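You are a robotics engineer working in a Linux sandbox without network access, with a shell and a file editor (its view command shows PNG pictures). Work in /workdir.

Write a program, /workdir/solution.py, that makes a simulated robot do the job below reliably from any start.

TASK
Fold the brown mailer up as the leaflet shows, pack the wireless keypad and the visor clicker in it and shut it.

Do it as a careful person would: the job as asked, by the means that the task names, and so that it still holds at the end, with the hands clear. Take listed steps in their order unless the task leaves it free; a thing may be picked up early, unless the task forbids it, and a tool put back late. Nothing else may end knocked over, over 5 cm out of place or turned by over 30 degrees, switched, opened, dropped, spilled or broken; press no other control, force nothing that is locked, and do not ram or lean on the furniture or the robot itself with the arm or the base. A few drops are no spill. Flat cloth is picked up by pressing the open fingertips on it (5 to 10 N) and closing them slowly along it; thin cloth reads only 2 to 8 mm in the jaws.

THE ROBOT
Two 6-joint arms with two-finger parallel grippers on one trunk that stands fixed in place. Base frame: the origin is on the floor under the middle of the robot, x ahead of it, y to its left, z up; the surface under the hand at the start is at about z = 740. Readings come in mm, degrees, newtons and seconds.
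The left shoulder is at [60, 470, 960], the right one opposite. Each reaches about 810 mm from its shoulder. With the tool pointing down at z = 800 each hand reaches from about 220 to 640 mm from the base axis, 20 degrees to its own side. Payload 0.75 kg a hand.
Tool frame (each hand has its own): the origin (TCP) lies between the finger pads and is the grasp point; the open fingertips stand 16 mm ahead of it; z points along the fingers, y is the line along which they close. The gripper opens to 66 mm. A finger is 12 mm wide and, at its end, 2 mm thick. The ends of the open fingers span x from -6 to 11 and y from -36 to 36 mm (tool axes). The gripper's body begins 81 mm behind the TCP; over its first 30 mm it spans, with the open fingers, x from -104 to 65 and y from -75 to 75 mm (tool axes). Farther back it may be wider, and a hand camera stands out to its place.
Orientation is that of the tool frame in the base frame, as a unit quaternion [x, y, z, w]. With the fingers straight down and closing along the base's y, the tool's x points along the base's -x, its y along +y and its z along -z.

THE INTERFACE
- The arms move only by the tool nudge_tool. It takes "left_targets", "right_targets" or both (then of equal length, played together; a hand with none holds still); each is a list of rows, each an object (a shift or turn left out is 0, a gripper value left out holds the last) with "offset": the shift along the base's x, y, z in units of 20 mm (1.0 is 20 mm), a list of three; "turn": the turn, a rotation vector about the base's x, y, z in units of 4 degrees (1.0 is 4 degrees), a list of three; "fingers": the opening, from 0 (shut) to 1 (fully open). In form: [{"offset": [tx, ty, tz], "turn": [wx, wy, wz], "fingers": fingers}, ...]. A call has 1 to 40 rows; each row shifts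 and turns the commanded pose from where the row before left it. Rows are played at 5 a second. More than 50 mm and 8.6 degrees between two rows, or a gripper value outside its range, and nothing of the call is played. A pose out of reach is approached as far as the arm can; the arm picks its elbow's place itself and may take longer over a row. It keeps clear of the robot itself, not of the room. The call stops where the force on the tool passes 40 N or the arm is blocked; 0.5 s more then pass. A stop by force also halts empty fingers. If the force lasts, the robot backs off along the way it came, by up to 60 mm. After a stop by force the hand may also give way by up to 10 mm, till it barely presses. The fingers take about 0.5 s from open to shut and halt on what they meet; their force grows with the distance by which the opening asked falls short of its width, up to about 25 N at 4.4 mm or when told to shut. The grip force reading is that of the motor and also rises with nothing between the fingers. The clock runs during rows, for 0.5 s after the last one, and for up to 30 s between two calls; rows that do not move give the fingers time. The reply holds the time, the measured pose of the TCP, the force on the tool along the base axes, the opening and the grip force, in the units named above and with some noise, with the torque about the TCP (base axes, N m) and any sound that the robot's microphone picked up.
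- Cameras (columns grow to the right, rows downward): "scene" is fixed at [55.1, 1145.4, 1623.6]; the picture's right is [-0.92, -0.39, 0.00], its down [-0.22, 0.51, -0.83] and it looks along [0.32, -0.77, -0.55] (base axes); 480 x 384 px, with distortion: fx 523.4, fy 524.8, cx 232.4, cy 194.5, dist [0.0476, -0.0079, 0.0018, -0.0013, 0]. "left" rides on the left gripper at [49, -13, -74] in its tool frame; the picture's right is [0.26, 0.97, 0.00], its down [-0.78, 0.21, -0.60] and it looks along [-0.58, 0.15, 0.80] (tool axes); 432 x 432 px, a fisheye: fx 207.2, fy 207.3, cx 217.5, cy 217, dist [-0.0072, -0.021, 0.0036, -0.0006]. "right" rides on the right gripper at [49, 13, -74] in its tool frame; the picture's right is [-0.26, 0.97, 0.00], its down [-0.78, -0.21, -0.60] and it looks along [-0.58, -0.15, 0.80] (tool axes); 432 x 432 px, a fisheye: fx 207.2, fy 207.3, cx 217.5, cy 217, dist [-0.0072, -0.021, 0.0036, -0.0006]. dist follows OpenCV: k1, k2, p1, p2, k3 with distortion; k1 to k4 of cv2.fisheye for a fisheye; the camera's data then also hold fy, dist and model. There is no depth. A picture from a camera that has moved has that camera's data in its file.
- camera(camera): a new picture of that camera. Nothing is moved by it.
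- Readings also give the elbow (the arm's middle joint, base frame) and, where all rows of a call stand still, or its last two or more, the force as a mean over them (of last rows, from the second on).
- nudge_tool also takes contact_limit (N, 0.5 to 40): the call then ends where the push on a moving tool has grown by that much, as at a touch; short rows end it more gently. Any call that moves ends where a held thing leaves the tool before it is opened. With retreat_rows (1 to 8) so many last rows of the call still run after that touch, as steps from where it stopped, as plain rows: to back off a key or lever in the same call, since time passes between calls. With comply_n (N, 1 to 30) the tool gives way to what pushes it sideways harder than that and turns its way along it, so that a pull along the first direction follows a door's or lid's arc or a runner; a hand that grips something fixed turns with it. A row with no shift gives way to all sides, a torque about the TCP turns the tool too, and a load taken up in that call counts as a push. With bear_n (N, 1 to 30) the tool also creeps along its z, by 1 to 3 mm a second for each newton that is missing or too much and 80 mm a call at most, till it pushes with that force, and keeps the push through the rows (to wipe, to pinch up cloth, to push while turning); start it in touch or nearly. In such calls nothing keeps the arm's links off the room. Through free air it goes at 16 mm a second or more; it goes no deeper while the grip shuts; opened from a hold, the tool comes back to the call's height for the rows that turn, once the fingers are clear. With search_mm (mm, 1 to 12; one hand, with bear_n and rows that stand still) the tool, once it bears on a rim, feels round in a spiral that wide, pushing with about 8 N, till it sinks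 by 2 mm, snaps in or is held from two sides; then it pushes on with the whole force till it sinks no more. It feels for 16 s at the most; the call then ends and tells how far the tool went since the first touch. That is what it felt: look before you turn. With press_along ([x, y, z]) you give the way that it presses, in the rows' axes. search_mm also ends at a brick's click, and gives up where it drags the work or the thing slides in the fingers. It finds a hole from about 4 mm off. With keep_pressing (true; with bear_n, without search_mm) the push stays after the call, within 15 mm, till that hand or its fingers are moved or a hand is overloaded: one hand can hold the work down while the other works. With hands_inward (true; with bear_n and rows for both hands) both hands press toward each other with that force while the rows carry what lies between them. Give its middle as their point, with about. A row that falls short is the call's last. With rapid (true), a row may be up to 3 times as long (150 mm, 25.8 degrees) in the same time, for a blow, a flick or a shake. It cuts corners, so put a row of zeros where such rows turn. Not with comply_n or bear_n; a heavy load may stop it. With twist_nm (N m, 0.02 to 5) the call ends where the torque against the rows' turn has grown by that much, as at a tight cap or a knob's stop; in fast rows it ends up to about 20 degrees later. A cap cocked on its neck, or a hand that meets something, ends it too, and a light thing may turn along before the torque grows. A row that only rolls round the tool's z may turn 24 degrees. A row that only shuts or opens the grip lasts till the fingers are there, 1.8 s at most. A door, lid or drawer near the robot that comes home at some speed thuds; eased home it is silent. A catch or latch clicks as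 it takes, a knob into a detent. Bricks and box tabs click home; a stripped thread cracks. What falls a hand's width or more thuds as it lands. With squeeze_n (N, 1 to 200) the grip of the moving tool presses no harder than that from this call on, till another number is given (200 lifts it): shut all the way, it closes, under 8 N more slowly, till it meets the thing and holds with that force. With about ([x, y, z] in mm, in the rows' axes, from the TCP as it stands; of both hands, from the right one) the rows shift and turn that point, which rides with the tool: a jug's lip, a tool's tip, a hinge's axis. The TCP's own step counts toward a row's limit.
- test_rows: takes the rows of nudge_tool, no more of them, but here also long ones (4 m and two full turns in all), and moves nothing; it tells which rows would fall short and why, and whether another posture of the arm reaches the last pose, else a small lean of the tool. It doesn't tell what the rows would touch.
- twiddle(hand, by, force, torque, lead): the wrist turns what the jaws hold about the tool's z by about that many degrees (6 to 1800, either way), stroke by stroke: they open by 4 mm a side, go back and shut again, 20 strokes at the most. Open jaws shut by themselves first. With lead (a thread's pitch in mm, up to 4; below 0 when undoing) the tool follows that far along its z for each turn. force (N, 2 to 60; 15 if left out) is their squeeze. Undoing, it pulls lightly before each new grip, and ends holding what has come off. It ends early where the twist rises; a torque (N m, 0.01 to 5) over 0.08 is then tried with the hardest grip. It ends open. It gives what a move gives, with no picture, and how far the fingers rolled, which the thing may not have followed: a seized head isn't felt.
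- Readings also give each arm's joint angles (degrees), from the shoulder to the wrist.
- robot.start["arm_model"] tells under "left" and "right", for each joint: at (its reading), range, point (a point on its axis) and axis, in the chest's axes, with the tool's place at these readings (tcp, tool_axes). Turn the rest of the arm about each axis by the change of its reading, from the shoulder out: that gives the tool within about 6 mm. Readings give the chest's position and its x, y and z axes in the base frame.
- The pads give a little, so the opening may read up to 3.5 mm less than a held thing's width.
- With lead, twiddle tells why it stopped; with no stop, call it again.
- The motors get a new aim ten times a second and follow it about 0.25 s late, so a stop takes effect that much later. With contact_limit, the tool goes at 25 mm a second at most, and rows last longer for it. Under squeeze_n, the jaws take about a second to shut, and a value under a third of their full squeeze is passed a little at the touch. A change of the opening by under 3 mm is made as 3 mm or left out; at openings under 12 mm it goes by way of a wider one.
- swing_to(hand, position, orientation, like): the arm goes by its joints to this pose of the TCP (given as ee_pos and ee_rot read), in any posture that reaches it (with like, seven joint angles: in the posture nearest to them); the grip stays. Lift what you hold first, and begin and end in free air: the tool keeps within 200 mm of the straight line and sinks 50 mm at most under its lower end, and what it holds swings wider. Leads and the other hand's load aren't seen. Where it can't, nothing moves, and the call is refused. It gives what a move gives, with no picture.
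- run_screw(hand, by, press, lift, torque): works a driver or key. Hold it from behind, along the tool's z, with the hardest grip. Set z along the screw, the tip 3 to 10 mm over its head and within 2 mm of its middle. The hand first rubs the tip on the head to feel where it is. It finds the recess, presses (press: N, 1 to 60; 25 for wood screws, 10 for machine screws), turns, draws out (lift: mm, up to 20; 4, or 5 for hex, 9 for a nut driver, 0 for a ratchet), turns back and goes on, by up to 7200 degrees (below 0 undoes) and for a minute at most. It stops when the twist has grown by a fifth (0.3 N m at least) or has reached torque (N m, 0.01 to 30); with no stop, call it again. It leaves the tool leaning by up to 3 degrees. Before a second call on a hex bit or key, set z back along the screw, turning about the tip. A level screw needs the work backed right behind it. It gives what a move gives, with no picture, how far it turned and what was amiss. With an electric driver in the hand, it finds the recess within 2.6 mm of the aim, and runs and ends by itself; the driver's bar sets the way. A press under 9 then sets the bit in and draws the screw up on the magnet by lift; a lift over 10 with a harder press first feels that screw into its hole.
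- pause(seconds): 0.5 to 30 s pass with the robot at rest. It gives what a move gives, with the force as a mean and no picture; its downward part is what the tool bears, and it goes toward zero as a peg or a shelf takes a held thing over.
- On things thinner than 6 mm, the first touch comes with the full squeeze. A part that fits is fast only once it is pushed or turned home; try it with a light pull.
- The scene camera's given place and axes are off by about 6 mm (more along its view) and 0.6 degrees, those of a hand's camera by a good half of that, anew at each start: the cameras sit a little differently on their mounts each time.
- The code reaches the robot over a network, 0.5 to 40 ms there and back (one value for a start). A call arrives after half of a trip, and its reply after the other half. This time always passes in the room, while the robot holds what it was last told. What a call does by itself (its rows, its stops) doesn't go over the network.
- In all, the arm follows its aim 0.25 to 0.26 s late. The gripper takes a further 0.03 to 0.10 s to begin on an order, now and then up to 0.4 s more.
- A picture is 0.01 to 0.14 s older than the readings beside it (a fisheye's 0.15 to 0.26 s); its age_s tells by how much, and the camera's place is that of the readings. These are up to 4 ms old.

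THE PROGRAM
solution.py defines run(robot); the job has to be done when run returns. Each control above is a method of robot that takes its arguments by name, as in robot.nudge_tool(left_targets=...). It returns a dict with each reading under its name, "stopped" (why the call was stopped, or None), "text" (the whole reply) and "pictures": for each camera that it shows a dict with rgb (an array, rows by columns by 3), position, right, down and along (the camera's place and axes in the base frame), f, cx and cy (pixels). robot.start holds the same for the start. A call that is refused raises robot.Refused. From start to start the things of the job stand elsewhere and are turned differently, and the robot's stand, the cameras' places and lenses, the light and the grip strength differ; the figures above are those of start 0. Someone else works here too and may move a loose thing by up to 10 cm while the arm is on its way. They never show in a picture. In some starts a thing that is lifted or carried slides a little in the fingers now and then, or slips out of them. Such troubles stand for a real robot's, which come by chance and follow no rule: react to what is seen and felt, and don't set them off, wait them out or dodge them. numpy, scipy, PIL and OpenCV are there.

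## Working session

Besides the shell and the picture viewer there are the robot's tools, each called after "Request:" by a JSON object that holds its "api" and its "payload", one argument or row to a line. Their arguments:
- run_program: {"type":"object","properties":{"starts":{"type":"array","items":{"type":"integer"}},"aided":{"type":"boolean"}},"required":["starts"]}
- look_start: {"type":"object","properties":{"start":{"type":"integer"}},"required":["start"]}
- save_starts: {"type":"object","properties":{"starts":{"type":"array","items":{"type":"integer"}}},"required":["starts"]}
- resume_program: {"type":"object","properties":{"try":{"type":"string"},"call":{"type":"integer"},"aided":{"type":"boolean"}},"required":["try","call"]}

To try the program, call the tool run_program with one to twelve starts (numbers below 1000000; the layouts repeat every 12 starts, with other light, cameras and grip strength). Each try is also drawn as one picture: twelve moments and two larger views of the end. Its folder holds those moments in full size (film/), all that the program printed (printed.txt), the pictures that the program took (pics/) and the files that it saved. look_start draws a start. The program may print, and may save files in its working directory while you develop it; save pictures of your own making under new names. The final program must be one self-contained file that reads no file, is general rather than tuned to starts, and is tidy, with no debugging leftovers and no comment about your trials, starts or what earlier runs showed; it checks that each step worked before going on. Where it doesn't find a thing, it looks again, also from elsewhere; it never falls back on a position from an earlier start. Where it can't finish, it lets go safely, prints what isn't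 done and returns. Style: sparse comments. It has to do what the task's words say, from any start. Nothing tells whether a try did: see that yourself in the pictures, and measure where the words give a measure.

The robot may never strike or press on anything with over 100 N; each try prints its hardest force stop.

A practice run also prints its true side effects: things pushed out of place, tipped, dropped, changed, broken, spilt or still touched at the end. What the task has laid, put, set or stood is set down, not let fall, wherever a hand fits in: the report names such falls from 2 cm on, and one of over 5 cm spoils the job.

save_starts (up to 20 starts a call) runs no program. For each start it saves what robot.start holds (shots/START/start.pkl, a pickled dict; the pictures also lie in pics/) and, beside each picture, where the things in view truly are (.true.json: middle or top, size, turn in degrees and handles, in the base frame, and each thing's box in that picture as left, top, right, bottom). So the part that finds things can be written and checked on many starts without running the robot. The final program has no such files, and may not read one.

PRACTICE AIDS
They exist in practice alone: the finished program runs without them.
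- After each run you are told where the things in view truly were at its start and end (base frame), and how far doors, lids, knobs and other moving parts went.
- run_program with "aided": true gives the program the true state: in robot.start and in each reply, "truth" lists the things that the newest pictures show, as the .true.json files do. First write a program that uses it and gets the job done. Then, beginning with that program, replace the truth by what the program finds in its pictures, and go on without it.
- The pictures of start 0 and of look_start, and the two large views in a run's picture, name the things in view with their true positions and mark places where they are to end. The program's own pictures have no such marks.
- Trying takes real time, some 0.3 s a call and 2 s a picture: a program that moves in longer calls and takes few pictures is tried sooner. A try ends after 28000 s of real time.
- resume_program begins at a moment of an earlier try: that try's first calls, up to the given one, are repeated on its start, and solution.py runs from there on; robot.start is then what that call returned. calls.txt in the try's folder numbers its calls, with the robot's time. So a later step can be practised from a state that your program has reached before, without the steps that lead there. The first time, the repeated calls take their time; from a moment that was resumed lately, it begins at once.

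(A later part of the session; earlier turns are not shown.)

```bash
cd /workdir; python3 dev/final.py; sed -n 1,560p solution.py
```

```text
lines 2587 longest 139 over 140: 0
"""Folds a roll-end mailer with two arms, packs a keypad and a clicker in it and shuts it.

A model of the blank is fitted to the pictures before and after each fold. One hand holds while the other bends.
Lengths are in millimetres, angles in degrees and forces in newtons.
"""
import re
from collections import Counter
from contextlib import contextmanager
from itertools import product

import cv2
import numpy as np
from numpy.linalg import inv, norm
from scipy.ndimage import gaussian_filter, map_coordinates, minimum_filter
from scipy.optimize import least_squares, minimize
from scipy.spatial import ConvexHull, QhullError
from scipy.spatial.transform import Rotation

TABLE = 740.0
HANDS = ("left", "right")
SIDE = {"left": -1, "right": 1}
OTHER = {"left": "right", "right": "left"}
UP = np.array([0.0, 0.0, 1.0])


class Trouble(Exception):
    """A step that could not be done."""


# ---------------------------------------------------------------- geometry

def pose(p=(0, 0, 0), R=np.eye(3)):
    T = np.eye(4)
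    T[:3, :3], T[:3, 3] = R, p
    return T


def unit(v):
    v = np.asarray(v, float)
    return v / (norm(v, axis=-1, keepdims=True) + 1e-12)


def sin(deg):
    return np.sin(np.radians(deg))


def cos(deg):
    return np.cos(np.radians(deg))


def heading(v):
    return np.degrees(np.arctan2(v[1], v[0]))


def wrap(deg):
    return (deg + 180) % 360 - 180


def rot(axis, deg):
    R, i, j = np.eye(3), (axis + 1) % 3, (axis + 2) % 3
    R[i, i] = R[j, j] = cos(deg)
    R[j, i], R[i, j] = sin(deg), -sin(deg)
    return R


def turn(vector):
    return cv2.Rodrigues(np.radians(np.asarray(vector, float)))[0]


def turn_of(R):
    return Rotation.from_matrix(R[:3, :3]).as_rotvec(degrees=True)


def aim(z, y):
    z, y = unit(z), np.asarray(y, float)
    y = unit(y - z * (y @ z))
    return np.array([np.cross(y, z), y, z]).T


def at(T, points):
    return np.asarray(points, float) @ T[:3, :3].T + T[:3, 3]


def small(x):
    return pose(x[:3], turn(x[3:6]))


def on_table(x, y, yaw):
    return pose((x, y, TABLE), rot(2, yaw))


def shifted(T, v):
    return pose(T[:3, 3] + v, T[:3, :3])


def between(A, B, t):
    R = turn(t * turn_of(B[:3, :3] @ A[:3, :3].T)) @ A[:3, :3]
    return pose(A[:3, 3] + t * (B[:3, 3] - A[:3, 3]), R)


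DOWN = aim((0, 0, -1), (0, 1, 0))


# -------------------------------------------------------------- kinematics

Q_LOW = np.array([-175.0, -104, 2, -175, -105, -175])
Q_HIGH = np.array([175.0, 70, 178, 175, 126, 175])
FLANGE = aim((1, 0, 0), (0, 1, 0))
UPPER_ARM = np.hypot(60, 300)


def shoulder(hand):
    return np.array([60.0, -470.0 * SIDE[hand], 960.0])


def chain(hand, q):
    """The tool's pose, and a point and the axis of each joint."""
    s, p, R = SIDE[hand], shoulder(hand), np.eye(3)
    links = ((2, s, q[0], (0, 0, 0)), (1, 1, q[1], (60, 0, 300)), (1, 1, q[2] - 90, (200, 0, 0)),
             (0, s, q[3], (100, 0, 0)), (1, 1, q[4], (105, 0, 0)), (0, s, q[5], (95, 0, 0)))
    points, axes = [], []
    for axis, sign, angle, link in links:
        points.append(p)
        axes.append(sign * R[:, axis])
        R = R @ rot(axis, sign * angle)
        p = p + R @ link
    return pose(p, R @ FLANGE), np.array(points), np.array(axes)


def forward(hand, q):
    return chain(hand, q)[0]


def postures(hand, T):
    """Both wrist postures that give this pose, whatever the joints' ranges."""
    s, w = SIDE[hand], T[:3, 3] - 200 * T[:3, 2] - shoulder(hand)
    r, d = np.hypot(w[0], w[1]), norm(w)
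    if not 20 < d < UPPER_ARM + 299.9:
        return []
    lean = 90 - heading((r, w[2])) - np.degrees(np.arccos((UPPER_ARM ** 2 + d * d - 9e4) / (2 * UPPER_ARM * d)))
    q2 = lean - heading((300, 60))
    dip = heading((r - UPPER_ARM * sin(lean), UPPER_ARM * cos(lean) - w[2]))
    R = (rot(2, heading(w)) @ rot(1, dip)).T @ T[:3, :3] @ FLANGE.T
    bend = np.degrees(np.arccos(np.clip(R[0, 0], -1, 1)))
    return [np.array([s * heading(w), q2, dip + 90 - q2, s * heading((-k * R[2, 0], k * R[1, 0])), k * bend,
                      s * heading((k * R[0, 2], k * R[0, 1]))]) for k in (1, -1)]


# ----------------------------------------------------------------- cameras

def white_balance(picture):
    """The gains that take a camera's colour cast off the grey things round the mailer."""
    rgb = gaussian_filter(np.float32(picture["rgb"]), (1, 1, 0)) + 4
    light = rgb.mean(2)
    red, _, blue = rgb[(light > 0.4 * np.percentile(light, 85)) & (rgb.max(2) < 250)].T
    return np.float32(np.percentile(red / blue, 25) ** np.array([-0.5, 0, 0.5]))


class View:
    """One picture with its lens and its place."""

    def __init__(self, picture, gains):
        self.rgb = np.asarray(picture["rgb"])
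        self.fisheye = picture.get("model") == "fisheye"
        self.dist = np.array(picture.get("dist", np.zeros(5)), float)
        self.focus = np.array([picture["f"], picture.get("fy", picture["f"])])
        self.centre = np.array([picture["cx"], picture["cy"]])
        u, _, v = np.linalg.svd(np.array([picture["right"], picture["down"], picture["along"]], float).T)
        self.given = pose(picture["position"], u @ v)
        self.T = self.given
        self.smooth = gaussian_filter(np.minimum(self.rgb * gains / gains.min(), 255), (0.6, 0.6, 0))
        self.light = self.smooth.mean(2)
        self.white = np.percentile(self.light, 85)
        red, green, blue = np.moveaxis(self.smooth, 2, 0)
        lost = np.clip((np.minimum(red, green) - 246) / 6, 0, 1) * np.clip(1.4 * blue - red, 0, 1.5 * (255 - blue))  # to overexposure
        self.warm = (red + lost - blue) / (3 * self.light + lost + 0.1 * self.white)
        self.neutral = np.clip(np.percentile(self.warm[self.light > 0.5 * self.white], 25), -0.03, 0.04)
        self.glare = np.float32((red > 250) & (self.warm < self.neutral + 0.06))  # may be card, for all its colour tells

    def project(self, points, T=None):
        T = self.T if T is None else T
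        Q, d = (np.asarray(points, float) - T[:3, 3]) @ T[:3, :3], self.dist
        if self.fisheye:
            r = np.hypot(Q[..., 0], Q[..., 1]) + 1e-9
            a = np.minimum(np.arctan2(r, Q[..., 2]), 1.7)
            b = a * a
            xy = Q[..., :2] * (a * (1 + b * (d[0] + b * (d[1] + b * (d[2] + b * d[3])))) / r)[..., None]
        else:
            x, y = np.moveaxis(np.clip(Q[..., :2] / np.maximum(Q[..., 2:], 1), -1.2, 1.2), -1, 0)
            b = x * x + y * y
            k = 1 + b * (d[0] + b * (d[1] + b * d[4]))
            xy = np.stack([x * k + 2 * d[2] * x * y + d[3] * (b + 2 * x * x),
                           y * k + d[2] * (b + 2 * y * y) + 2 * d[3] * x * y], -1)
        return xy * self.focus + self.centre

    def rays(self, pixels, T=None):
        T = self.T if T is None else T
        want = (np.asarray(pixels, float) - self.centre) / self.focus
        xy = want.copy()
        for _ in range(7):
            r = norm(xy, axis=-1, keepdims=True) + 1e-9
            D = np.concatenate([xy * np.sin(r) / r, np.cos(r)] if self.fisheye else [xy, np.ones_like(r)], -1)
            xy += want - (self.project(100 * D, np.eye(4)) - self.centre) / self.focus
        return unit(D) @ T[:3, :3].T

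    def inside(self, pixels, border=3):
        ok = np.all((pixels > border) & (pixels < np.array(self.light.shape[::-1]) - 1 - border), -1)
        return ok & (norm(pixels - self.centre, axis=-1) < 218 - border) if self.fisheye else ok

    def sample(self, layer, pixels):
        return map_coordinates(layer, [pixels[..., 1], pixels[..., 0]], order=1, mode="nearest")


# -------------------------------------------------------------- the mailer
# Its frame lies on the table under the middle of the floor panel: x to the right, y toward the lid.

CARD = 3.0
HALF_X, HALF_Y, WALL = 88.5, 56.5, 61.0


def both_halves(half):
    return half + [(-x, y) for x, y in reversed(half)]


def blank():
    """Panel name: parent, a point of its crease, the way it lies from there, its outline."""
    panels = {
        "floor": (None, (0, 0), (0, 1), both_halves([(88.5, -56.5), (88.5, 56.5)])),
        "front": ("floor", (0, -56.5), (0, -1), both_halves([(85, -117.3), (85, -56.5)])),
        "back": ("floor", (0, 56.5), (0, 1), both_halves([(85, 56.5), (85, 117.5)])),
        "lid": ("back", (0, 117.5), (0, 1), both_halves([(77, 117.5), (77, 227)])),
        "tuck": ("lid", (0, 227), (0, 1), both_halves([(72, 227), (72, 264), (69.5, 273), (63, 279.5), (54, 282)])),
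    }
    ear = [(85, 59), (133, 59), (137, 63), (137, 99.5), (113, 114.5), (85, 114.5)]
    wing = [(77, 120), (90, 123), (102, 130), (112, 139.5), (121, 151.5), (128, 166), (128, 202.5), (77, 221.5)]
    for hand, s in SIDE.items():
        for name, parent, x, outline in (
                ("front ear", "front", 85, [(x, -y) for x, y in reversed(ear)]),
                ("back ear", "back", 85, ear),
                ("outer", "floor", 88.5, [(88.5, -57.7), (149.3, -57.7), (149.3, 57.7), (88.5, 57.7)]),
                ("top", hand + " outer", 149.3, [(149.3, -53.7), (156.3, -53.7), (156.3, 53.7), (149.3, 53.7)]),
                ("inner", hand + " top", 156.3, [(156.3, -53.7), (215, -51.7), (215, 51.7), (156.3, 53.7)]),
                ("wing", "lid", 77, wing)):
            panels[hand + " " + name] = (parent, (s * x, 0), (s, 0), [(s * a, b) for a, b in outline[::s]])
    return {name: (parent, np.array([*crease, CARD / 2]), np.array([*way, 0.0]), np.array(outline, float))
            for name, (parent, crease, way, outline) in panels.items()}


PANELS = blank()
CREASES = [name for name in PANELS if name != "floor"]


def unfold(M, angles):
    """For each panel, the transform from the flat blank to where it is now."""
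    frames = {"floor": M}
    for name in CREASES:
        parent, crease, way, _ = PANELS[name]
        R = turn(np.cross(way, UP) * angles.get(name, 0.0))
        frames[name] = frames[parent] @ pose(crease - R @ crease, R)
    return frames


LABEL = np.array([(-62, 131.5), (-62, 211.5), (62, 211.5), (62, 131.5)])  # white, on the lid's outer face; a hole in the brown


def rim_samples(step=5.0):
    """Points along each panel's outline and the label's: the panel, the point, the outward normal, and if it is the label's."""
    rows = []
    for k, outline in [*enumerate(panel[3] for panel in PANELS.values()), (list(PANELS).index("lid"), LABEL)]:
        for a, b in zip(outline, np.roll(outline, -1, 0)):
            n, out = int(norm(b - a) / step), unit((b[1] - a[1], a[0] - b[0]))
            rows += [(k, *(a + (b - a) * (i + 0.5) / n), CARD / 2, *out, 0, outline is LABEL) for i in range(n)]
    rows = np.array(rows)
    return rows[:, 0].astype(int), rows[:, 1:4], rows[:, 4:7], rows[:, 7] > 0


RIM_PANEL, RIM_POINT, RIM_OUT, ON_LABEL = rim_samples()


def depth_in(outline, xy):
    """How far points lie inside a convex outline."""
    edge = np.roll(outline, -1, 0) - outline
    out = unit(edge[:, ::-1] * (1, -1))
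    return ((outline * out).sum(1) - xy @ out.T).min(-1)


def cast(frames, eye, rays, grow=0.0):
    """For each ray, the distance to the first panel that it meets, and that panel's number."""
    best, which = np.full(len(rays), np.inf), np.full(len(rays), -1)
    for k, name in enumerate(PANELS):
        F = frames[name]
        o, d = (eye - F[:3, 3]) @ F[:3, :3], rays @ F[:3, :3]
        t = (CARD / 2 - o[2]) / np.where(np.abs(d[:, 2]) < 1e-6, 1e-6, d[:, 2])
        hit = (t > 0) & (t < best) & (depth_in(PANELS[name][3], o[:2] + t[:, None] * d[:, :2]) > -grow)
        best[hit], which[hit] = t[hit], k
    return best, which


# ------------------------------------------------- fitting it to pictures

def rim_now(frames, index, lift):
    F = np.array([frames[name] for name in PANELS])[RIM_PANEL[index]]
    return np.einsum("nij,nj->ni", F[:, :3, :3], RIM_POINT[index] + lift[:, None] * UP) + F[:, :3, 3]


def contours(view, frames):
    """The rim samples that hide something: number, face, pixel, outward way in the picture, and whether they hide card."""
    index, eye = np.arange(len(RIM_PANEL)), view.T[:3, 3]
    R = np.array([frames[name][:3, :3] for name in PANELS])[RIM_PANEL]
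    P = rim_now(frames, index, np.zeros(len(index)))
    out, face = np.einsum("nij,nj->ni", R, RIM_OUT), R[:, :, 2]
    sight = unit(P - eye)
    across = unit(np.cross(sight, np.cross(face, out)))
    across *= np.sign((across * out).sum(1))[:, None]
    lift = CARD / 2 * np.where(ON_LABEL, -1, np.sign((across * face).sum(1)))
    P = P + lift[:, None] * face
    far = norm(P - eye, axis=1)
    beside = unit(P + across * (3.5 * far / view.focus[0] + 1.5)[:, None] - eye)
    pixel = view.project(P)
    along = unit(view.project(P + 0.5 * np.cross(face, out)) - pixel)
    way = along[:, ::-1] * (1, -1)
    way *= np.sign(((view.project(P + 0.5 * across) - pixel) * way).sum(1))[:, None]
    behind = cast(frames, eye, beside)[0] - far
    facing = (sight * face).sum(1)
    ok = np.where(ON_LABEL, (behind > -8) & (facing > 0.25), (behind > 14) & (np.abs(facing) > 0.15)) & view.inside(pixel, 5)
    return index[ok], lift[ok], pixel[ok], way[ok], (np.isfinite(behind) & ~ON_LABEL)[ok]


def match_edges(view, frames, reach, inner=False):
    """Seeks the step from brown to not brown near each contour sample; against card, a step in brightness will do."""
    index, lift, pixel, way, on_card = contours(view, frames)
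    steps = np.arange(-reach - 2, reach + 2.1, 0.5)
    line = pixel[:, None] + way[:, None] * steps[:, None]
    warm, light = view.sample(view.warm, line), view.sample(view.light, line)
    brown = warm > view.neutral + 0.06
    lit = view.inside(line) & (light > np.where(brown, 0.12, 0.36) * view.white)
    shade = 0.3 * np.log(light + 0.1 * view.white)
    slope = np.where(on_card[:, None], np.abs(shade[:, 3:-5] - shade[:, 5:-3]), warm[:, 3:-5] - warm[:, 5:-3])
    step = np.where(on_card[:, None], 2.5 * slope * brown[:, :-8] * brown[:, 8:] * inner, warm[:, :-8] - warm[:, 8:])
    step = (step > 0.045) & lit[:, :-8] & lit[:, 8:]
    k = np.clip((step * slope * (1 - 0.4 * (steps[4:-4] / reach) ** 2)).argmax(1), 1, slope.shape[1] - 2)
    i = np.arange(len(k))
    a, b, c = slope[i, k - 1], slope[i, k], slope[i, k + 1]
    offset = steps[k + 4] + 0.25 * np.clip((a - c) / np.minimum(a - 2 * b + c, -1e-9), -1, 1)
    ok = step[i, k]
    middle = len(steps) // 2
    seen = lit[:, middle - 4] & lit[:, middle + 4] & (inner | ~on_card) & (ok | (view.sample(view.glare, line[:, middle - 4]) < 0.5))
    return index[ok], lift[ok], (pixel + way * offset[:, None])[ok], way[ok], int(seen.sum())


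def locate_camera(view, frames, reach=28):
    """Moves the view's camera till the mailer's outline fits. Returns the number and share of samples that do."""
    for r in [r for r in (28, 20, 12, 6) if r <= reach] + [3, 2]:
        index, lift, found, way, seen = match_edges(view, frames, r)
        if len(index) < 40:
            return 0, 0.0
        P = rim_now(frames, index, lift)
        fit = least_squares(lambda x: ((view.project(P, view.T @ small(x)) - found) * way).sum(1),
                            np.zeros(6), loss="cauchy", f_scale=max(0.5, r / 6), max_nfev=12)
        view.T = view.T @ small(fit.x)
    good = np.abs(fit.fun) < 1
    view.matches = index[good], lift[good], found[good], way[good]
    return int(good.sum()), good.sum() / max(seen, 1)


# A state is the mailer's x, y and yaw, followed by the angles of its creases.

def hangs_on(panel, crease):
    return panel == crease or panel != "floor" and hangs_on(PANELS[panel][0], crease)


TURNS_WITH = np.array([[hangs_on(panel, crease) for crease in CREASES] for panel in PANELS])
LEAST = np.array([-np.inf] * 3 + [-70 if "ear" in name else -3 for name in CREASES])
OUTLINES = [np.c_[P, np.full(len(P), CARD / 2)] for P in (np.linspace(o, np.roll(o, -1, 0), 1 + 12 // len(o), False, axis=1).reshape(-1, 2)
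                                                           for _, _, _, o in PANELS.values())]


def state_frames(x):
    return unfold(on_table(*x[:3]), dict(zip(CREASES, x[3:])))


def refine(views, x, prior, spread, reaches):
    """Fits a state to the edges in views. Returns it with the number of samples that fit and of those in sight."""
    for reach in reaches:
        frames, rows, misses, seen = state_frames(x), [], [], 0
        hinges = np.array([x[:3] * (1, 1, 0)] + [at(frames[name], PANELS[name][1]) for name in CREASES])
        axes = np.radians([UP] + [frames[name][:3, :3] @ np.cross(PANELS[name][2], UP) for name in CREASES])
        for view in views:
            index, lift, found, way, count = match_edges(view, frames, reach, reach < 7)
            P = rim_now(frames, index, lift)
            miss = ((view.project(P + np.tri(4, 3, -1)[:, None] * (1 - np.tri(4, 3, -2))[:, None]) - found) * way).sum(2)
            slope = (miss[1:] - miss[0]).T
            turns = np.einsum("ni,nki->nk", slope, np.cross(axes, P[:, None] - hinges))
            rows.append(np.c_[slope[:, :2], turns[:, 0], turns[:, 1:] * TURNS_WITH[RIM_PANEL[index]]])
            misses.append(miss[0])
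            seen += count
        J, miss, step = np.vstack(rows), np.concatenate(misses), np.zeros(len(x))
        for _ in range(5):
            weight = 0.25 / (1 + ((miss + J @ step) / max(0.8, reach / 4)) ** 2)
            step = -np.linalg.solve(J.T * weight @ J + np.diag(spread ** -2.0), J.T * weight @ miss + (x - prior) / spread ** 2)
        x = np.maximum(x + step, LEAST)
    return x, int((np.abs(miss + J @ step) < 1.5).sum()), seen


def agreement(views, x):
    """How much of what is brown a state covers, less what it covers that is plainly not."""
    frames = state_frames(x)
    P, total = np.vstack([at(frames[name], outline) for name, outline in zip(PANELS, OUTLINES)]), 0.0
    for view in views:
        cover = np.zeros(view.evidence.shape, np.uint8)
        for outline in np.split(np.int32(8 * view.project(P)), np.cumsum([len(o) for o in OUTLINES])[:-1]):
            cv2.fillPoly(cover, [outline], 1, shift=4)
        if at(inv(frames["lid"]), view.T[:3, 3])[2] < 0:
            cv2.fillPoly(cover, [np.int32(8 * view.project(at(frames["lid"], np.c_[LABEL, np.zeros(4)])))], 0, shift=4)
        total += view.evidence[cover > 0].sum()
    return total


def scan(views, x, prior, spread, which):
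    """Tries the whole likely range of some of a state's numbers, one after the other."""
    for k in which:
        values = np.r_[x[k], prior[k] + spread[k] * np.linspace(-2.5, 2.5, 19)]
        trials = np.tile(x, (len(values), 1))
        trials[:, k] = np.maximum(values, LEAST[k])
        x = max(trials, key=lambda t: agreement(views, t) - 8 * ((t[k] - prior[k]) / spread[k]) ** 2)
    return x


def fit_mailer(views, priors, spread):
    """The state that fits views best, starting from each of some guesses, and the share of edge samples that it explains."""
    wide = [k for k in range(3, len(spread)) if spread[k] > 7]
    which = [0, 1, 2] * 2 * bool(spread[0] > 7) + wide + [0, 1, 2] + wide
    fits = [refine(views, x, prior, spread, (12, 8, 5, 3, 2))
            for prior in priors for x in (prior, scan(views, prior, prior, spread, which))]
    x, good, seen = max(fits, key=lambda fit: agreement(views, fit[0]) + 3 * fit[1])
    return x, good / max(seen, 60)


# ---------------------------------------------------------------- the arms

STIFFNESS = np.array([2.8, 3.9, 5, 3, 3, 3])  # N m per degree
LAG = np.array([[-0.22, -0.1, -0.55, -0.05, -0.35, -0.25], [0.06, 0.8, 0.0, 0.2, 0.2, 0.15]])  # degrees, each way
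SAG = np.array([[0, 0.29, 0, 0.8, 0, 0], [0, 0.13, 0, 0.42, 0, 0]])  # degrees per N m of weight, each way


class Arm:
    """One arm: its calibration, the pose that it is told and the lag of its joints."""

    SPREAD = np.array([3, 3, 3, 4, 4, 4, 8, 8, 6, 3.5, 3.5, 8, 0.35, 0.35, 0.35])

    def __init__(self, hand, reply):
        self.hand = hand
        self.error = np.zeros(15)  # joint zeros, shift of the foot, camera mount
        self.lag = LAG.copy()
        self.way = np.zeros(6)
        self.push = np.zeros(3)  # the force that the fingertips are to exert
        self.opening = 66.0
        self.load = []  # what it carries: solids with their poses in the tool's frame
        self.holding = False  # whether it is keeping the mailer down
        self.lost = False  # whether a stop has left the commanded pose in doubt
        self.update(reply)
        self.told = self.read
        self.goal = self.q

    def update(self, reply):
        h = self.hand
        self.read = pose(reply[h + "_ee_pos"], Rotation.from_quat(reply[h + "_ee_rot"]).as_matrix())
        self.angles = np.delete(np.array(reply[h + "_joint angles"], float), 2)
        self.width = reply[h + "_grip_width"]
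        self.force = np.array(reply.get(h + "_mean force", reply[h + "_ft_force"]), float)

    def corrected(self, read, angles, error):
        nominal, true = forward(self.hand, angles), forward(self.hand, angles + error[:6])
        return pose(read[:3, 3] + (true - nominal)[:3, 3] + error[6:9], true[:3, :3] @ nominal[:3, :3].T @ read[:3, :3])

    @property
    def T(self):
        return self.corrected(self.read, self.angles, self.error)

    @property
    def q(self):
        found = self.postures(self.T)
        return min(found, key=lambda q: np.abs(q - self.angles).sum()) if found else self.angles

    @property
    def target(self):
        return self.pose_at(self.goal)

    def pose_at(self, q):
        return shifted(forward(self.hand, q + self.error[:6]), self.error[6:9])

    def postures(self, T):
        return [q - self.error[:6] for q in postures(self.hand, shifted(T, -self.error[6:9]))]

    def solve(self, T, margin=2.0):
        """The joint readings for a true pose, with the wrist bent down and clear of its singularity."""
        for q in self.postures(T)[:1]:
            if q[4] > 8 + margin and np.all(q > Q_LOW + margin) and np.all(q < Q_HIGH - margin):
                return q
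        return None

    def stiffness(self):
        """Newtons per millimetre at the fingertips."""
        T, points, axes = chain(self.hand, self.goal)
        levers = np.cross(axes, at(T, TIP) - points)
        return inv(np.radians(levers.T / STIFFNESS) @ levers / 1000 + 0.3 * np.eye(3))

    def lead(self, q, way):
        T, points, axes = chain(self.hand, q)
        masses = ((0.9, 1, points[1:3].mean(0)), (0.8, 2, points[3]), (0.2, 3, points[4]), (0.8, 5, at(T, (0, 0, -110))))
        weight = sum(9.81e-3 * kg * np.cross(points - p, axes)[:, 2] * (np.arange(6) <= last) for kg, last, p in masses)
        lag = self.lag + SAG * weight
        load = np.cross(axes, at(T, TIP) - points) @ self.push / 1000 / STIFFNESS
        told = q + load + np.where(way == 0, lag.mean(0), np.where(way < 0, lag[0], lag[1]))
        return forward(self.hand, np.clip(told, Q_LOW + 0.5, Q_HIGH - 0.5))


def rows_between(A, B):
    return int(max(norm(B[:3, 3] - A[:3, 3]) / 48, norm(turn_of(B @ inv(A))) / 8.3)) + 1


class Hands:
    """Moves both arms in true coordinates."""

    def __init__(self, robot):
        self.robot, self.reply, self.clicks = robot, robot.start, 0
        self.arms = {h: Arm(h, robot.start) for h in HANDS}
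        self.gains = {}  # each camera's white balance, taken from its first picture

    def __getitem__(self, hand):
        return self.arms[hand]

    def take(self, reply):
        self.reply = reply
        self.clicks += reply["text"].count("click")
        for arm in self.arms.values():
            arm.update(reply)

    def swing(self, hand, q):
        arm = self[hand]
        T = arm.lead(q, np.zeros(6))
        try:
            self.take(self.robot.swing_to(hand=hand, position=T[:3, 3].tolist(), like=np.insert(q, 2, 0).tolist(),
                                          orientation=Rotation.from_matrix(T[:3, :3]).as_quat().tolist()))
        except self.robot.Refused:
            return False
        arm.told, arm.goal, arm.way, arm.lost = T, q, np.zeros(6), False
        return True

    def send(self, told, still=0, openings=(), **options):
        """Plays lists of commanded poses, going on where card slipping off a finger has ended a call."""
        first, count = 0, max(map(len, told.values()))
        for _ in range(8):
            rows, owners, now = {h: [] for h in told}, [], {h: self[h].told for h in told}
            for i in range(first, count):
                to = {h: path[min(i, len(path) - 1)] for h, path in told.items()}
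                n = max(rows_between(now[h], to[h]) for h in told)
                for h in told:
                    self[h].opening = float(openings[h][i]) if h in openings else self[h].opening
                    rows[h] += n * [{"offset": ((to[h] - now[h])[:3, 3] / (20 * n)).tolist(),
```

```bash
cd /workdir; sed -n 560,990p solution.py
```

```text
                    rows[h] += n * [{"offset": ((to[h] - now[h])[:3, 3] / (20 * n)).tolist(),
                                     "turn": (turn_of(to[h] @ inv(now[h])) / (4 * n)).tolist(),
                                     "fingers": self[h].opening / 66}]
                now, owners = to, owners + n * [i]
            ended = self.play({h: rows[h] + still * [{"fingers": self[h].opening / 66}] for h in told}, options)
            if ended is None:
                for h in told:
                    self[h].told = now[h]
                return self.ease()
            first = owners[min(ended, len(owners) - 1)]
        raise Trouble("the hands keep being stopped")

    def play(self, rows, options):
        """Returns the number of the row in which the rows ended early, if they did."""
        for i in range(0, max(map(len, rows.values())), 40):
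            before = {h: self[h].read for h in HANDS}
            self.take(self.robot.nudge_tool(**{h + "_targets": r[i:i + 40] for h, r in rows.items()}, **options))
            if "out of reach" in self.reply["text"] or self.reply["stopped"] and "left the tool" not in self.reply["text"]:
                self.lose_track()
            if self.reply["stopped"]:
                for h in HANDS:
                    self.take_up(h, None if h in rows else before[h])
                row = re.search(r"in row (\d+)", self.reply["text"])
                return i + (int(row[1]) - 1 if row else 39)
        return None

    def take_up(self, hand, before):
        """A stop sets both commanded poses to the measured ones; an idle hand is put back as it was."""
        arm = self[hand]
        arm.lost = True
        if before is None:
            push, arm.push = arm.push, np.zeros(3)
            arm.told, arm.push = arm.lead(arm.q, np.zeros(6)), push
        elif arm.push.any():
            step = {"offset": ((arm.told - before)[:3, 3] / 60).tolist(), "turn": (turn_of(arm.told @ inv(before)) / 12).tolist()}
            self.take(self.robot.nudge_tool(**{hand + "_targets": 3 * [step]}))

    def lose_track(self):
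        for arm in self.arms.values():
            arm.goal, arm.way, arm.push, arm.holding, arm.lost = arm.q, np.zeros(6), np.zeros(3), False, True
            arm.told = arm.lead(arm.goal, arm.way)
        raise Trouble("a hand is blocked")

    def ease(self):
        """A press grows as it lasts; this keeps a holding hand's well under the force that stops the robot."""
        for h, arm in self.arms.items():
            if arm.holding and norm(arm.force) > 31 and arm.push[2] < -9:
                arm.push = arm.push + min(norm(arm.force) - 27, 8) / 1.3 * UP
                self.send({h: [arm.lead(arm.goal, arm.way)]})

    def wait(self, seconds):
        for _ in range(int(np.ceil(seconds / 4))):
            self.take(self.robot.pause(seconds=min(seconds, 4)))
            if self.reply["stopped"]:
                self.lose_track()
            self.ease()

    def run(self, paths, still=0, pushes=(), **options):
        """Follows lists of joint readings, leading each joint by its friction. Pushes are forces along the way."""
        told = {}
        for h, path in paths.items():
            arm, told[h] = self[h], []
            last = arm.goal
            for i, q in enumerate(path):
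                arm.push = pushes[h][i] if h in pushes else arm.push
                moved = np.abs(q - last) > 0.08
                arm.way = np.where(moved, np.sign(q - last), arm.way)
                last = np.where(moved, q, last)
                told[h].append(arm.lead(q, arm.way))
            arm.goal = path[-1]
        self.send(told, still, **options)

    def joint_path(self, hand, poses):
        path = [self[hand].solve(T, 0.5) for T in poses]
        if any(q is None for q in path):
            raise Trouble(f"the {hand} arm cannot reach")
        return path

    def line(self, hand, T, step=15.0, start=None):
        A = self[hand].target if start is None else start
        n = int(max(norm((T - A)[:3, 3]) / step, norm(turn_of(T @ inv(A))) / min(6.0, step))) + 1
        return [between(A, T, (i + 1) / n) for i in range(n)]

    def follow(self, hand, poses, still=0, **options):
        self.run({hand: self.joint_path(hand, poses)}, still, **options)

    def move(self, hand, T, step=15.0, still=0, **options):
        self.follow(hand, self.line(hand, T, step), still, **options)

    def arc(self, hand, q, start=None):
        start = self[hand].goal if start is None else start
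        n = int(np.max(np.abs(q - start) * (1.8, 1.8, 1.8, 1, 1, 1)) / 7) + 1
        return [start + (q - start) * (i + 1) / n for i in range(n)]

    def miss(self, hand):
        return norm(at(self[hand].T, TIP) - at(self[hand].target, TIP))

    def settle(self, hand, within=1.0, tries=5):
        """Works the friction out of a hand that is in free air."""
        arm = self[hand]
        for _ in range(tries):
            if norm(arm.force) > 25:
                raise Trouble(f"the {hand} hand meets something")
            if self.miss(hand) < within or norm(arm.force) > 19:
                break
            miss = arm.goal - arm.q
            for j in np.flatnonzero(arm.way):
                k = int(arm.way[j] > 0)
                arm.lag[k, j] += np.clip(0.8 * miss[j], -0.7, 0.7) * (j not in (3, 5))
            arm.lag = np.clip(arm.lag, LAG - 1.2, LAG + 1.2)
            arm.way = np.where(np.abs(miss) > (0.05, 0.06, 0.07, 0.3, 0.15, 0.5), np.sign(miss), 0)
            self.send({hand: [arm.lead(arm.goal, arm.way)]}, 1)
        arm.way = np.zeros(6)
        self.send({hand: [arm.lead(arm.goal, arm.way)]})

    def sink(self, hand, T):
        """Comes down to a pose, making up for what friction keeps the hand above it."""
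        low = T
        for _ in range(3):
            self.move(hand, low, 4, 1)
            high = (at(self[hand].T, TIP) - at(T, TIP))[2]
            if high < 1.5:
                break
            low = shifted(low, -min(high, 4) * UP)

    def touch(self, hand, way=-UP, most=16):
        """Creeps on till the fingertips are held back. Returns whether they were."""
        arm, start = self[hand], self[hand].target
        for step in range(2, most + 1, 2):
            self.follow(hand, [shifted(start, step * way)])
            if (at(arm.target, TIP) - at(arm.T, TIP)) @ way > 2.8:
                return True
        return False

    def press(self, hand, newtons, holding=False):
        """Bears down where the hand is now."""
        arm = self[hand]
        arm.goal, arm.way, arm.push, arm.holding = arm.q, np.array([0, np.sign(newtons), 0, 0, 0, 0]), -newtons * UP, holding
        self.send({hand: [between(arm.told, arm.lead(arm.goal, arm.way), t) for t in (0.5, 1)]}, 1)

    def grip(self, hand, opening, **options):
        self[hand].opening = opening
        self.send({hand: [self[hand].told]}, 3, **options)
        return self[hand].width

    def look(self, camera):
        picture = self.robot.camera(camera=camera)["pictures"][camera]
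        if camera not in self.gains:
            self.gains[camera] = white_balance(picture)
        view = View(picture, self.gains[camera])
        view.camera = camera
        if camera in HANDS:
            arm = self[camera]
            view.read, view.angles = arm.read, arm.angles
            view.T = self.camera_pose(view, arm.error)
        return view

    def camera_pose(self, view, error):
        tool = self[view.camera].corrected(view.read, view.angles, error)
        return tool @ inv(view.read) @ view.given @ small(error[9:])


# ------------------------------------------------------------- calibration

def calibrate(hands, views, place):
    """Fits both arms' errors, and the flat blank's place, to views of it. Returns the place and the residual."""
    data = []
    for view in views:
        index, lift, found, way = [a[::3] for a in view.matches]
        data.append((view, RIM_POINT[index] + lift[:, None] * UP, found, way))

    def misses(x):
        errors = dict(zip(HANDS, x[:30].reshape(2, 15)))
        out = [x[:30] / np.tile(Arm.SPREAD, 2), (x[30:] - place) / 50]
        for view, P, found, way in data:
            T = hands.camera_pose(view, errors[view.camera])
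            e = ((view.project(at(on_table(*x[30:]), P), T) - found) * way).sum(1)
            out.append(0.7 * e / (1 + (e / 2) ** 2) ** 0.25)
        return np.concatenate(out)

    x = least_squares(misses, np.concatenate([hands[h].error for h in HANDS] + [place]), max_nfev=12).x
    for h, error in zip(HANDS, x[:30].reshape(2, 15)):
        hands[h].error = error
    return x[30:], np.sqrt(np.mean(misses(x)[len(x):] ** 2))


def viewpoints(arm, M, count, allowed):
    """Postures with well spread wrist angles whose camera sees the blank."""
    rng, found = np.random.default_rng(1), []
    for _ in range(2500):
        R = turn(rng.uniform(0, 45) * rot(2, rng.uniform(0, 360))[0]) @ rot(2, rng.uniform(0, 360)) @ DOWN
        sight = R @ (-0.75, -0.15 * SIDE[arm.hand], 0.64)
        if sight[2] > -0.7:
            continue
        eye = at(M, (rng.uniform(-40, 40), rng.uniform(10, 70), 0)) + sight / sight[2] * rng.uniform(180, 250)
        T = pose(eye - R @ (49, 0, -74), R)
        q = arm.solve(T, 7)
        if q is not None and abs(q[3]) < 75 and T[2, 3] > 850 and 260 < T[0, 3] < 440 and at(T, (0, 0, -200))[0] > 190:
            found.append(q)
    found = np.array([q for q in found[:400] if allowed(q)] + [PARK])
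    chosen = [found[np.abs(found - np.median(found, 0)).sum(1).argmin()]]
    for _ in range(count - 1):
        gaps = norm((found[:, None] - np.array(chosen)) * (2, 2, 1.5, 1, 1.3, 0.5), axis=2).min(1)
        chosen.append(found[gaps.argmax()])
    return sorted(chosen, key=lambda q: q[5])


# ------------------------------------------------------- the hand's shape

class Solid:
    """A convex body, from slices (z, x from, x to, y from, y to)."""

    def __init__(self, *slices, step=15.0):
        rings = np.array([[(a, c, z), (b, c, z), (b, d, z), (a, d, z)] for z, a, b, c, d in slices], float)
        self.slices, corners = slices, rings.reshape(-1, 3)
        self.low, self.high = corners.min(0), corners.max(0)
        self.planes = np.unique(ConvexHull(corners).equations.round(3), axis=0)
        edges = [*zip(corners, np.roll(rings, 1, 1).reshape(-1, 3)), *zip(corners[:-4], corners[4:])]
        self.points = np.unique(np.vstack([np.linspace(a, b, int(norm(b - a) / step) + 2) for a, b in edges]), axis=0)

    def gap(self, T, points):
        """The least distance to the points, up to FAR."""
        P = (points - T[:3, 3]) @ T[:3, :3]
        P = P[((P > self.low - FAR) & (P < self.high + FAR)).all(1)]
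        return (P @ self.planes[:, :3].T + self.planes[:, 3]).max(1, initial=-np.inf).min(initial=FAR)


FAR = 30.0
FINGER = Solid((16, -3, 8, 0, 2), (0, -6.5, 11.5, 0, 8.5), (-25, -15.5, 21, 0, 18), (-52, -26, 31.5, 1, 26),
               (-73, -17, 25, 3, 25), step=8.0)
BODY = [Solid((-72, -14, 25, -76, 76), (-101, -14, 25, -76, 76)),
        Solid((-72, 25, 62, -24, 24), (-83, 25, 67, -24, 24), (-93, 25, 60, -24, 24)),
        Solid((-80, -37, 20, -20, 20), (-135, -37, 20, -22, 22), (-230, -30, 30, -32, 32)),
        Solid((-98, -112, -106, -23, 23), (-120, -123, -37, -23, 23), (-143, -78, -37, -23, 23))]
FOREARM = Solid((0, -32, 32, -35, 35), (330, -32, 32, -35, 35), step=25.0)
TIP = np.array([2.5, 0, 16])


def hand_parts(T, opening):
    """The hand's solids with their poses; the two fingers come first."""
    return [(FINGER, T @ pose((0, s * opening / 2, 0), np.diag([1.0, s, 1]))) for s in (1, -1)] + [(b, T) for b in BODY]


def arm_parts(arm, q, opening=None):
    T, joints, axes = chain(arm.hand, q + arm.error[:6])
    forearm = pose(joints[4] + arm.error[6:9], aim(joints[2] - joints[4], axes[4]))
    T = shifted(T, arm.error[6:9])
    return (hand_parts(T, arm.opening if opening is None else opening) + [(FOREARM, forearm)]
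            + [(solid, T @ grip) for solid, grip in arm.load])


def surface(solids):
    return np.vstack([at(T, solid.points) for solid, T in solids])


def gap_to(solids, points):
    return min(solid.gap(T, points) for solid, T in solids)


def gap_between(A, B):
    return min(gap_to(A, surface(B)), gap_to(B, surface(A)))


def card_samples(step=8.0):
    rows = {}
    for k, (name, (_, _, _, outline)) in enumerate(PANELS.items()):
        low, high = outline.min(0), outline.max(0)
        grid = np.stack(np.meshgrid(*[np.arange(a + 3, b, step) for a, b in zip(low, high)]), -1).reshape(-1, 2)
        xy = np.vstack([grid[depth_in(outline, grid) > 2], outline, RIM_POINT[RIM_PANEL == k, :2]])
        rows[name] = np.c_[xy, np.full(len(xy), CARD / 2)]
    return rows


CARD_POINTS = card_samples()


def card_points(frames, without=()):
    return np.vstack([at(frames[name], P) for name, P in CARD_POINTS.items() if name not in without])


def lean(tilt, toward, roll=0):
    """The tool, tilted to point toward a heading. Unrolled, its camera is below and its fingers close across."""
    return rot(2, toward) @ rot(1, -tilt) @ DOWN @ rot(2, roll)


def stances(*columns):
    """All combinations of the values, those that stay nearest to each column's first one coming first."""
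    return [values for _, values in sorted((sum(i for i, _ in row), tuple(v for _, v in row))
                                           for row in product(*map(enumerate, columns)))]


def tip_at(point, R, tip=TIP):
    return pose(point - R @ tip, R)


def tip_against(point, way, R, opening=0.0, finger=0):
    """The pose in which a fingertip, or both, pushing along a way just meets the face through a point."""
    ys = [s * (opening / 2 + t) for s in ([finger] if finger else [1, -1]) for t in (0, 2)]
    corners = np.array([(x, y, 16) for x in (-3, 8) for y in ys]) @ R.T
    middle = corners.mean(0)
    return pose(point - middle - way * ((corners - middle) @ way).max(), R)


# ---------------------------------------------------- moving in free air

PLATE_X, PLATE_Z = 188.0, 850.0
PARK = np.array([25, 5, 95, 0, 75, 25.0])
LOOKOUTS = np.array([(235, -40, 225), (85, -88, 245)], float)  # the right hand's, in the mailer's frame


class World:
    """What is known of the table top, and ways through it."""

    def __init__(self, hands):
        self.hands = hands
        self.M, self.angles = None, {}
        self.obstacles = {}
        self.last_seen, self.unsearched = {}, {}  # where a lost item was, and where it is still to be sought
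        self.contents = {}  # the packed items' poses in the mailer's frame
        self.spot = None  # where the mailer belongs, once it has been brought there

    def frames(self, **more):
        return unfold(self.M, {**self.angles, **more})

    def room(self, hand, other=None):
        """A function that gives the clearance of a posture from the furniture and the other arm."""
        mate = self.hands[OTHER[hand]]
        fixed = list(self.obstacles.values()) + (arm_parts(mate, mate.goal) if other is None else other)
        fixed += [(BLOCKS[name], self.M @ place) for name, place in self.contents.items()]
        points = surface(fixed)

        def clearance(parts):
            P = surface(parts)
            plate = np.maximum(P[:, 0] - PLATE_X, P[:, 2] - PLATE_Z).min()
            return min(plate, surface(parts[2:])[:, 2].min() - TABLE, gap_to(parts, points), gap_to(fixed, P))

        return clearance

    def lookout(self, hand, k=0):
        """A posture from which a hand's camera sees the whole mailer."""
        arm, room, card = self.hands[hand], self.room(hand), card_points(self.frames())
        for shift in ((0, 0, 0), (0, -30, 10), (35, 0, 10), (30, -40, 30), (-40, -40, 30)) * (self.spot is not None):
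            eye, middle = at(self.M, np.array([LOOKOUTS[k] + shift, (70, -33, 0)]) * (SIDE[hand], 1, 1))
            q = arm.solve(pose(eye, aim(middle - eye, (0, 1, 0))), 4)
            if q is not None and min(room(arm_parts(arm, q, 66)), gap_to(arm_parts(arm, q, 66), card)) > 22:
                return q
        return PARK

    def clearance(self, hand):
        """A function that gives the clearance of a posture from everything."""
        arm, room, card = self.hands[hand], self.room(hand), card_points(self.frames())

        def clearance(q):
            parts = arm_parts(arm, q)
            return min(room(parts), gap_to(parts, card), surface(parts[:2])[:, 2].min() - TABLE)

        return clearance

    def way_out(self, hand, q, margin=14.0):
        """Postures that lead from one in a tight place to one with room, by the roomiest of some straight ways."""
        arm, clearance = self.hands[hand], self.clearance(hand)
        T, best, most = arm.pose_at(q), [q], min(clearance(q), 0) - 3
        for up, back, x, y in product((1, 0), (0, 1), (0, -0.35, 0.35), (0, -0.5, -1.1, 0.4)) if clearance(q) < margin else ():
            way, path, gaps = up * UP - back * T[:3, 2] + self.M[:3, :2] @ (x, y), [q], []
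            for far in range(8, 130, 8) if way.any() else ():
                path.append(arm.solve(shifted(T, far * unit(way))))
                gaps.append(-np.inf if path[-1] is None else clearance(path[-1]))
                worth = min(np.add(gaps, 3.0 * 0.5 ** np.arange(len(gaps)))) - far / 60
                if worth < most or path[-1] is None:
                    break
                if gaps[-1] > margin + 3:
                    best, most = path, worth
                    break
        return best

    def route(self, hand, start, q, margin):
        """Postures that lead to one through free air, or None. Two trees of them grow till they meet."""
        arm, clearance = self.hands[hand], self.clearance(hand)

        def apart(a, b):
            return np.abs((b - a) * (9, 9, 7, 3, 4, 2)).sum()

        def free(a, b):
            n = int(apart(a, b) / 14) + 1
            for t in sorted(np.arange(1, n + 1) / n, key=lambda t: (t * 8) % 1):
                p = a + t * (b - a)
                if clearance(p) < min([margin] + [gap - 2 + 0.15 * apart(p, end) for end, gap in ends]):
                    return False
            return True

        def near(q):
            T = arm.pose_at(q)
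            way = rng.uniform(0, 90) * UP - rng.uniform(0, 70) * T[:3, 2] + rng.normal(0, min(tries * 1.5, 45), 3)
            return arm.solve(shifted(T, way * rng.choice((0.4, 1))))

        rng, ends = np.random.default_rng(0), [(end, clearance(end)) for end in (start, q)]
        if free(start, q):
            return [q]
        forth, back = [[start]], [[q]]
        for tries in range(160):
            mine, theirs = (forth, back) if tries % 2 == 0 else (back, forth)
            branch = mine[rng.integers(len(mine))]
            via = near(branch[-1])
            if via is not None and tries > 12 and rng.random() < 0.4:
                via += rng.random() * (PARK - via) * (1, 1, 1, 1, 1, 0)
            if via is not None and free(branch[-1], via):
                mine.append(branch + [via])
                link = next((other for other in theirs[:1] + theirs[:0:-1][:5] if free(via, other[-1])), None)
                if link:
                    return (mine[-1] + link[::-1] if mine is forth else link + mine[-1][::-1])[1:]
        return None

    def travel(self, hand, q, margin=14.0, still=0):
        H, arm = self.hands, self.hands[hand]
        arm.lag += 0.25 * (LAG - arm.lag)
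        out, into = [arm.goal], [q]
        margins = (margin, 7.0) if H[OTHER[hand]].holding else (26.0, margin, 7.0)  # a holding hand is not kept waiting
        route = next(filter(None, (self.route(hand, arm.goal, q, least) for least in margins)), None)
        if not route:
            out, into = self.way_out(hand, arm.goal), self.way_out(hand, q)[::-1]
            route = self.route(hand, out[-1], into[0], 10.0) or self.route(hand, out[-1], into[0], 1.0)
        if not route:
            raise Trouble(f"the {hand} hand finds no free way")
        legs = [H.arc(hand, b, a) + [b] for a, b in zip(out[-1:] + route, route)]  # a row at rest keeps a corner from being cut
        H.run({hand: out[1:] + sum(legs, []) + into[1:]}, still)
        if arm.lost:
            H.swing(hand, q)


# ------------------------------------------------------ touching the card
# Strokes are planned in the mailer's frame as if the right hand worked and the left one held.
```

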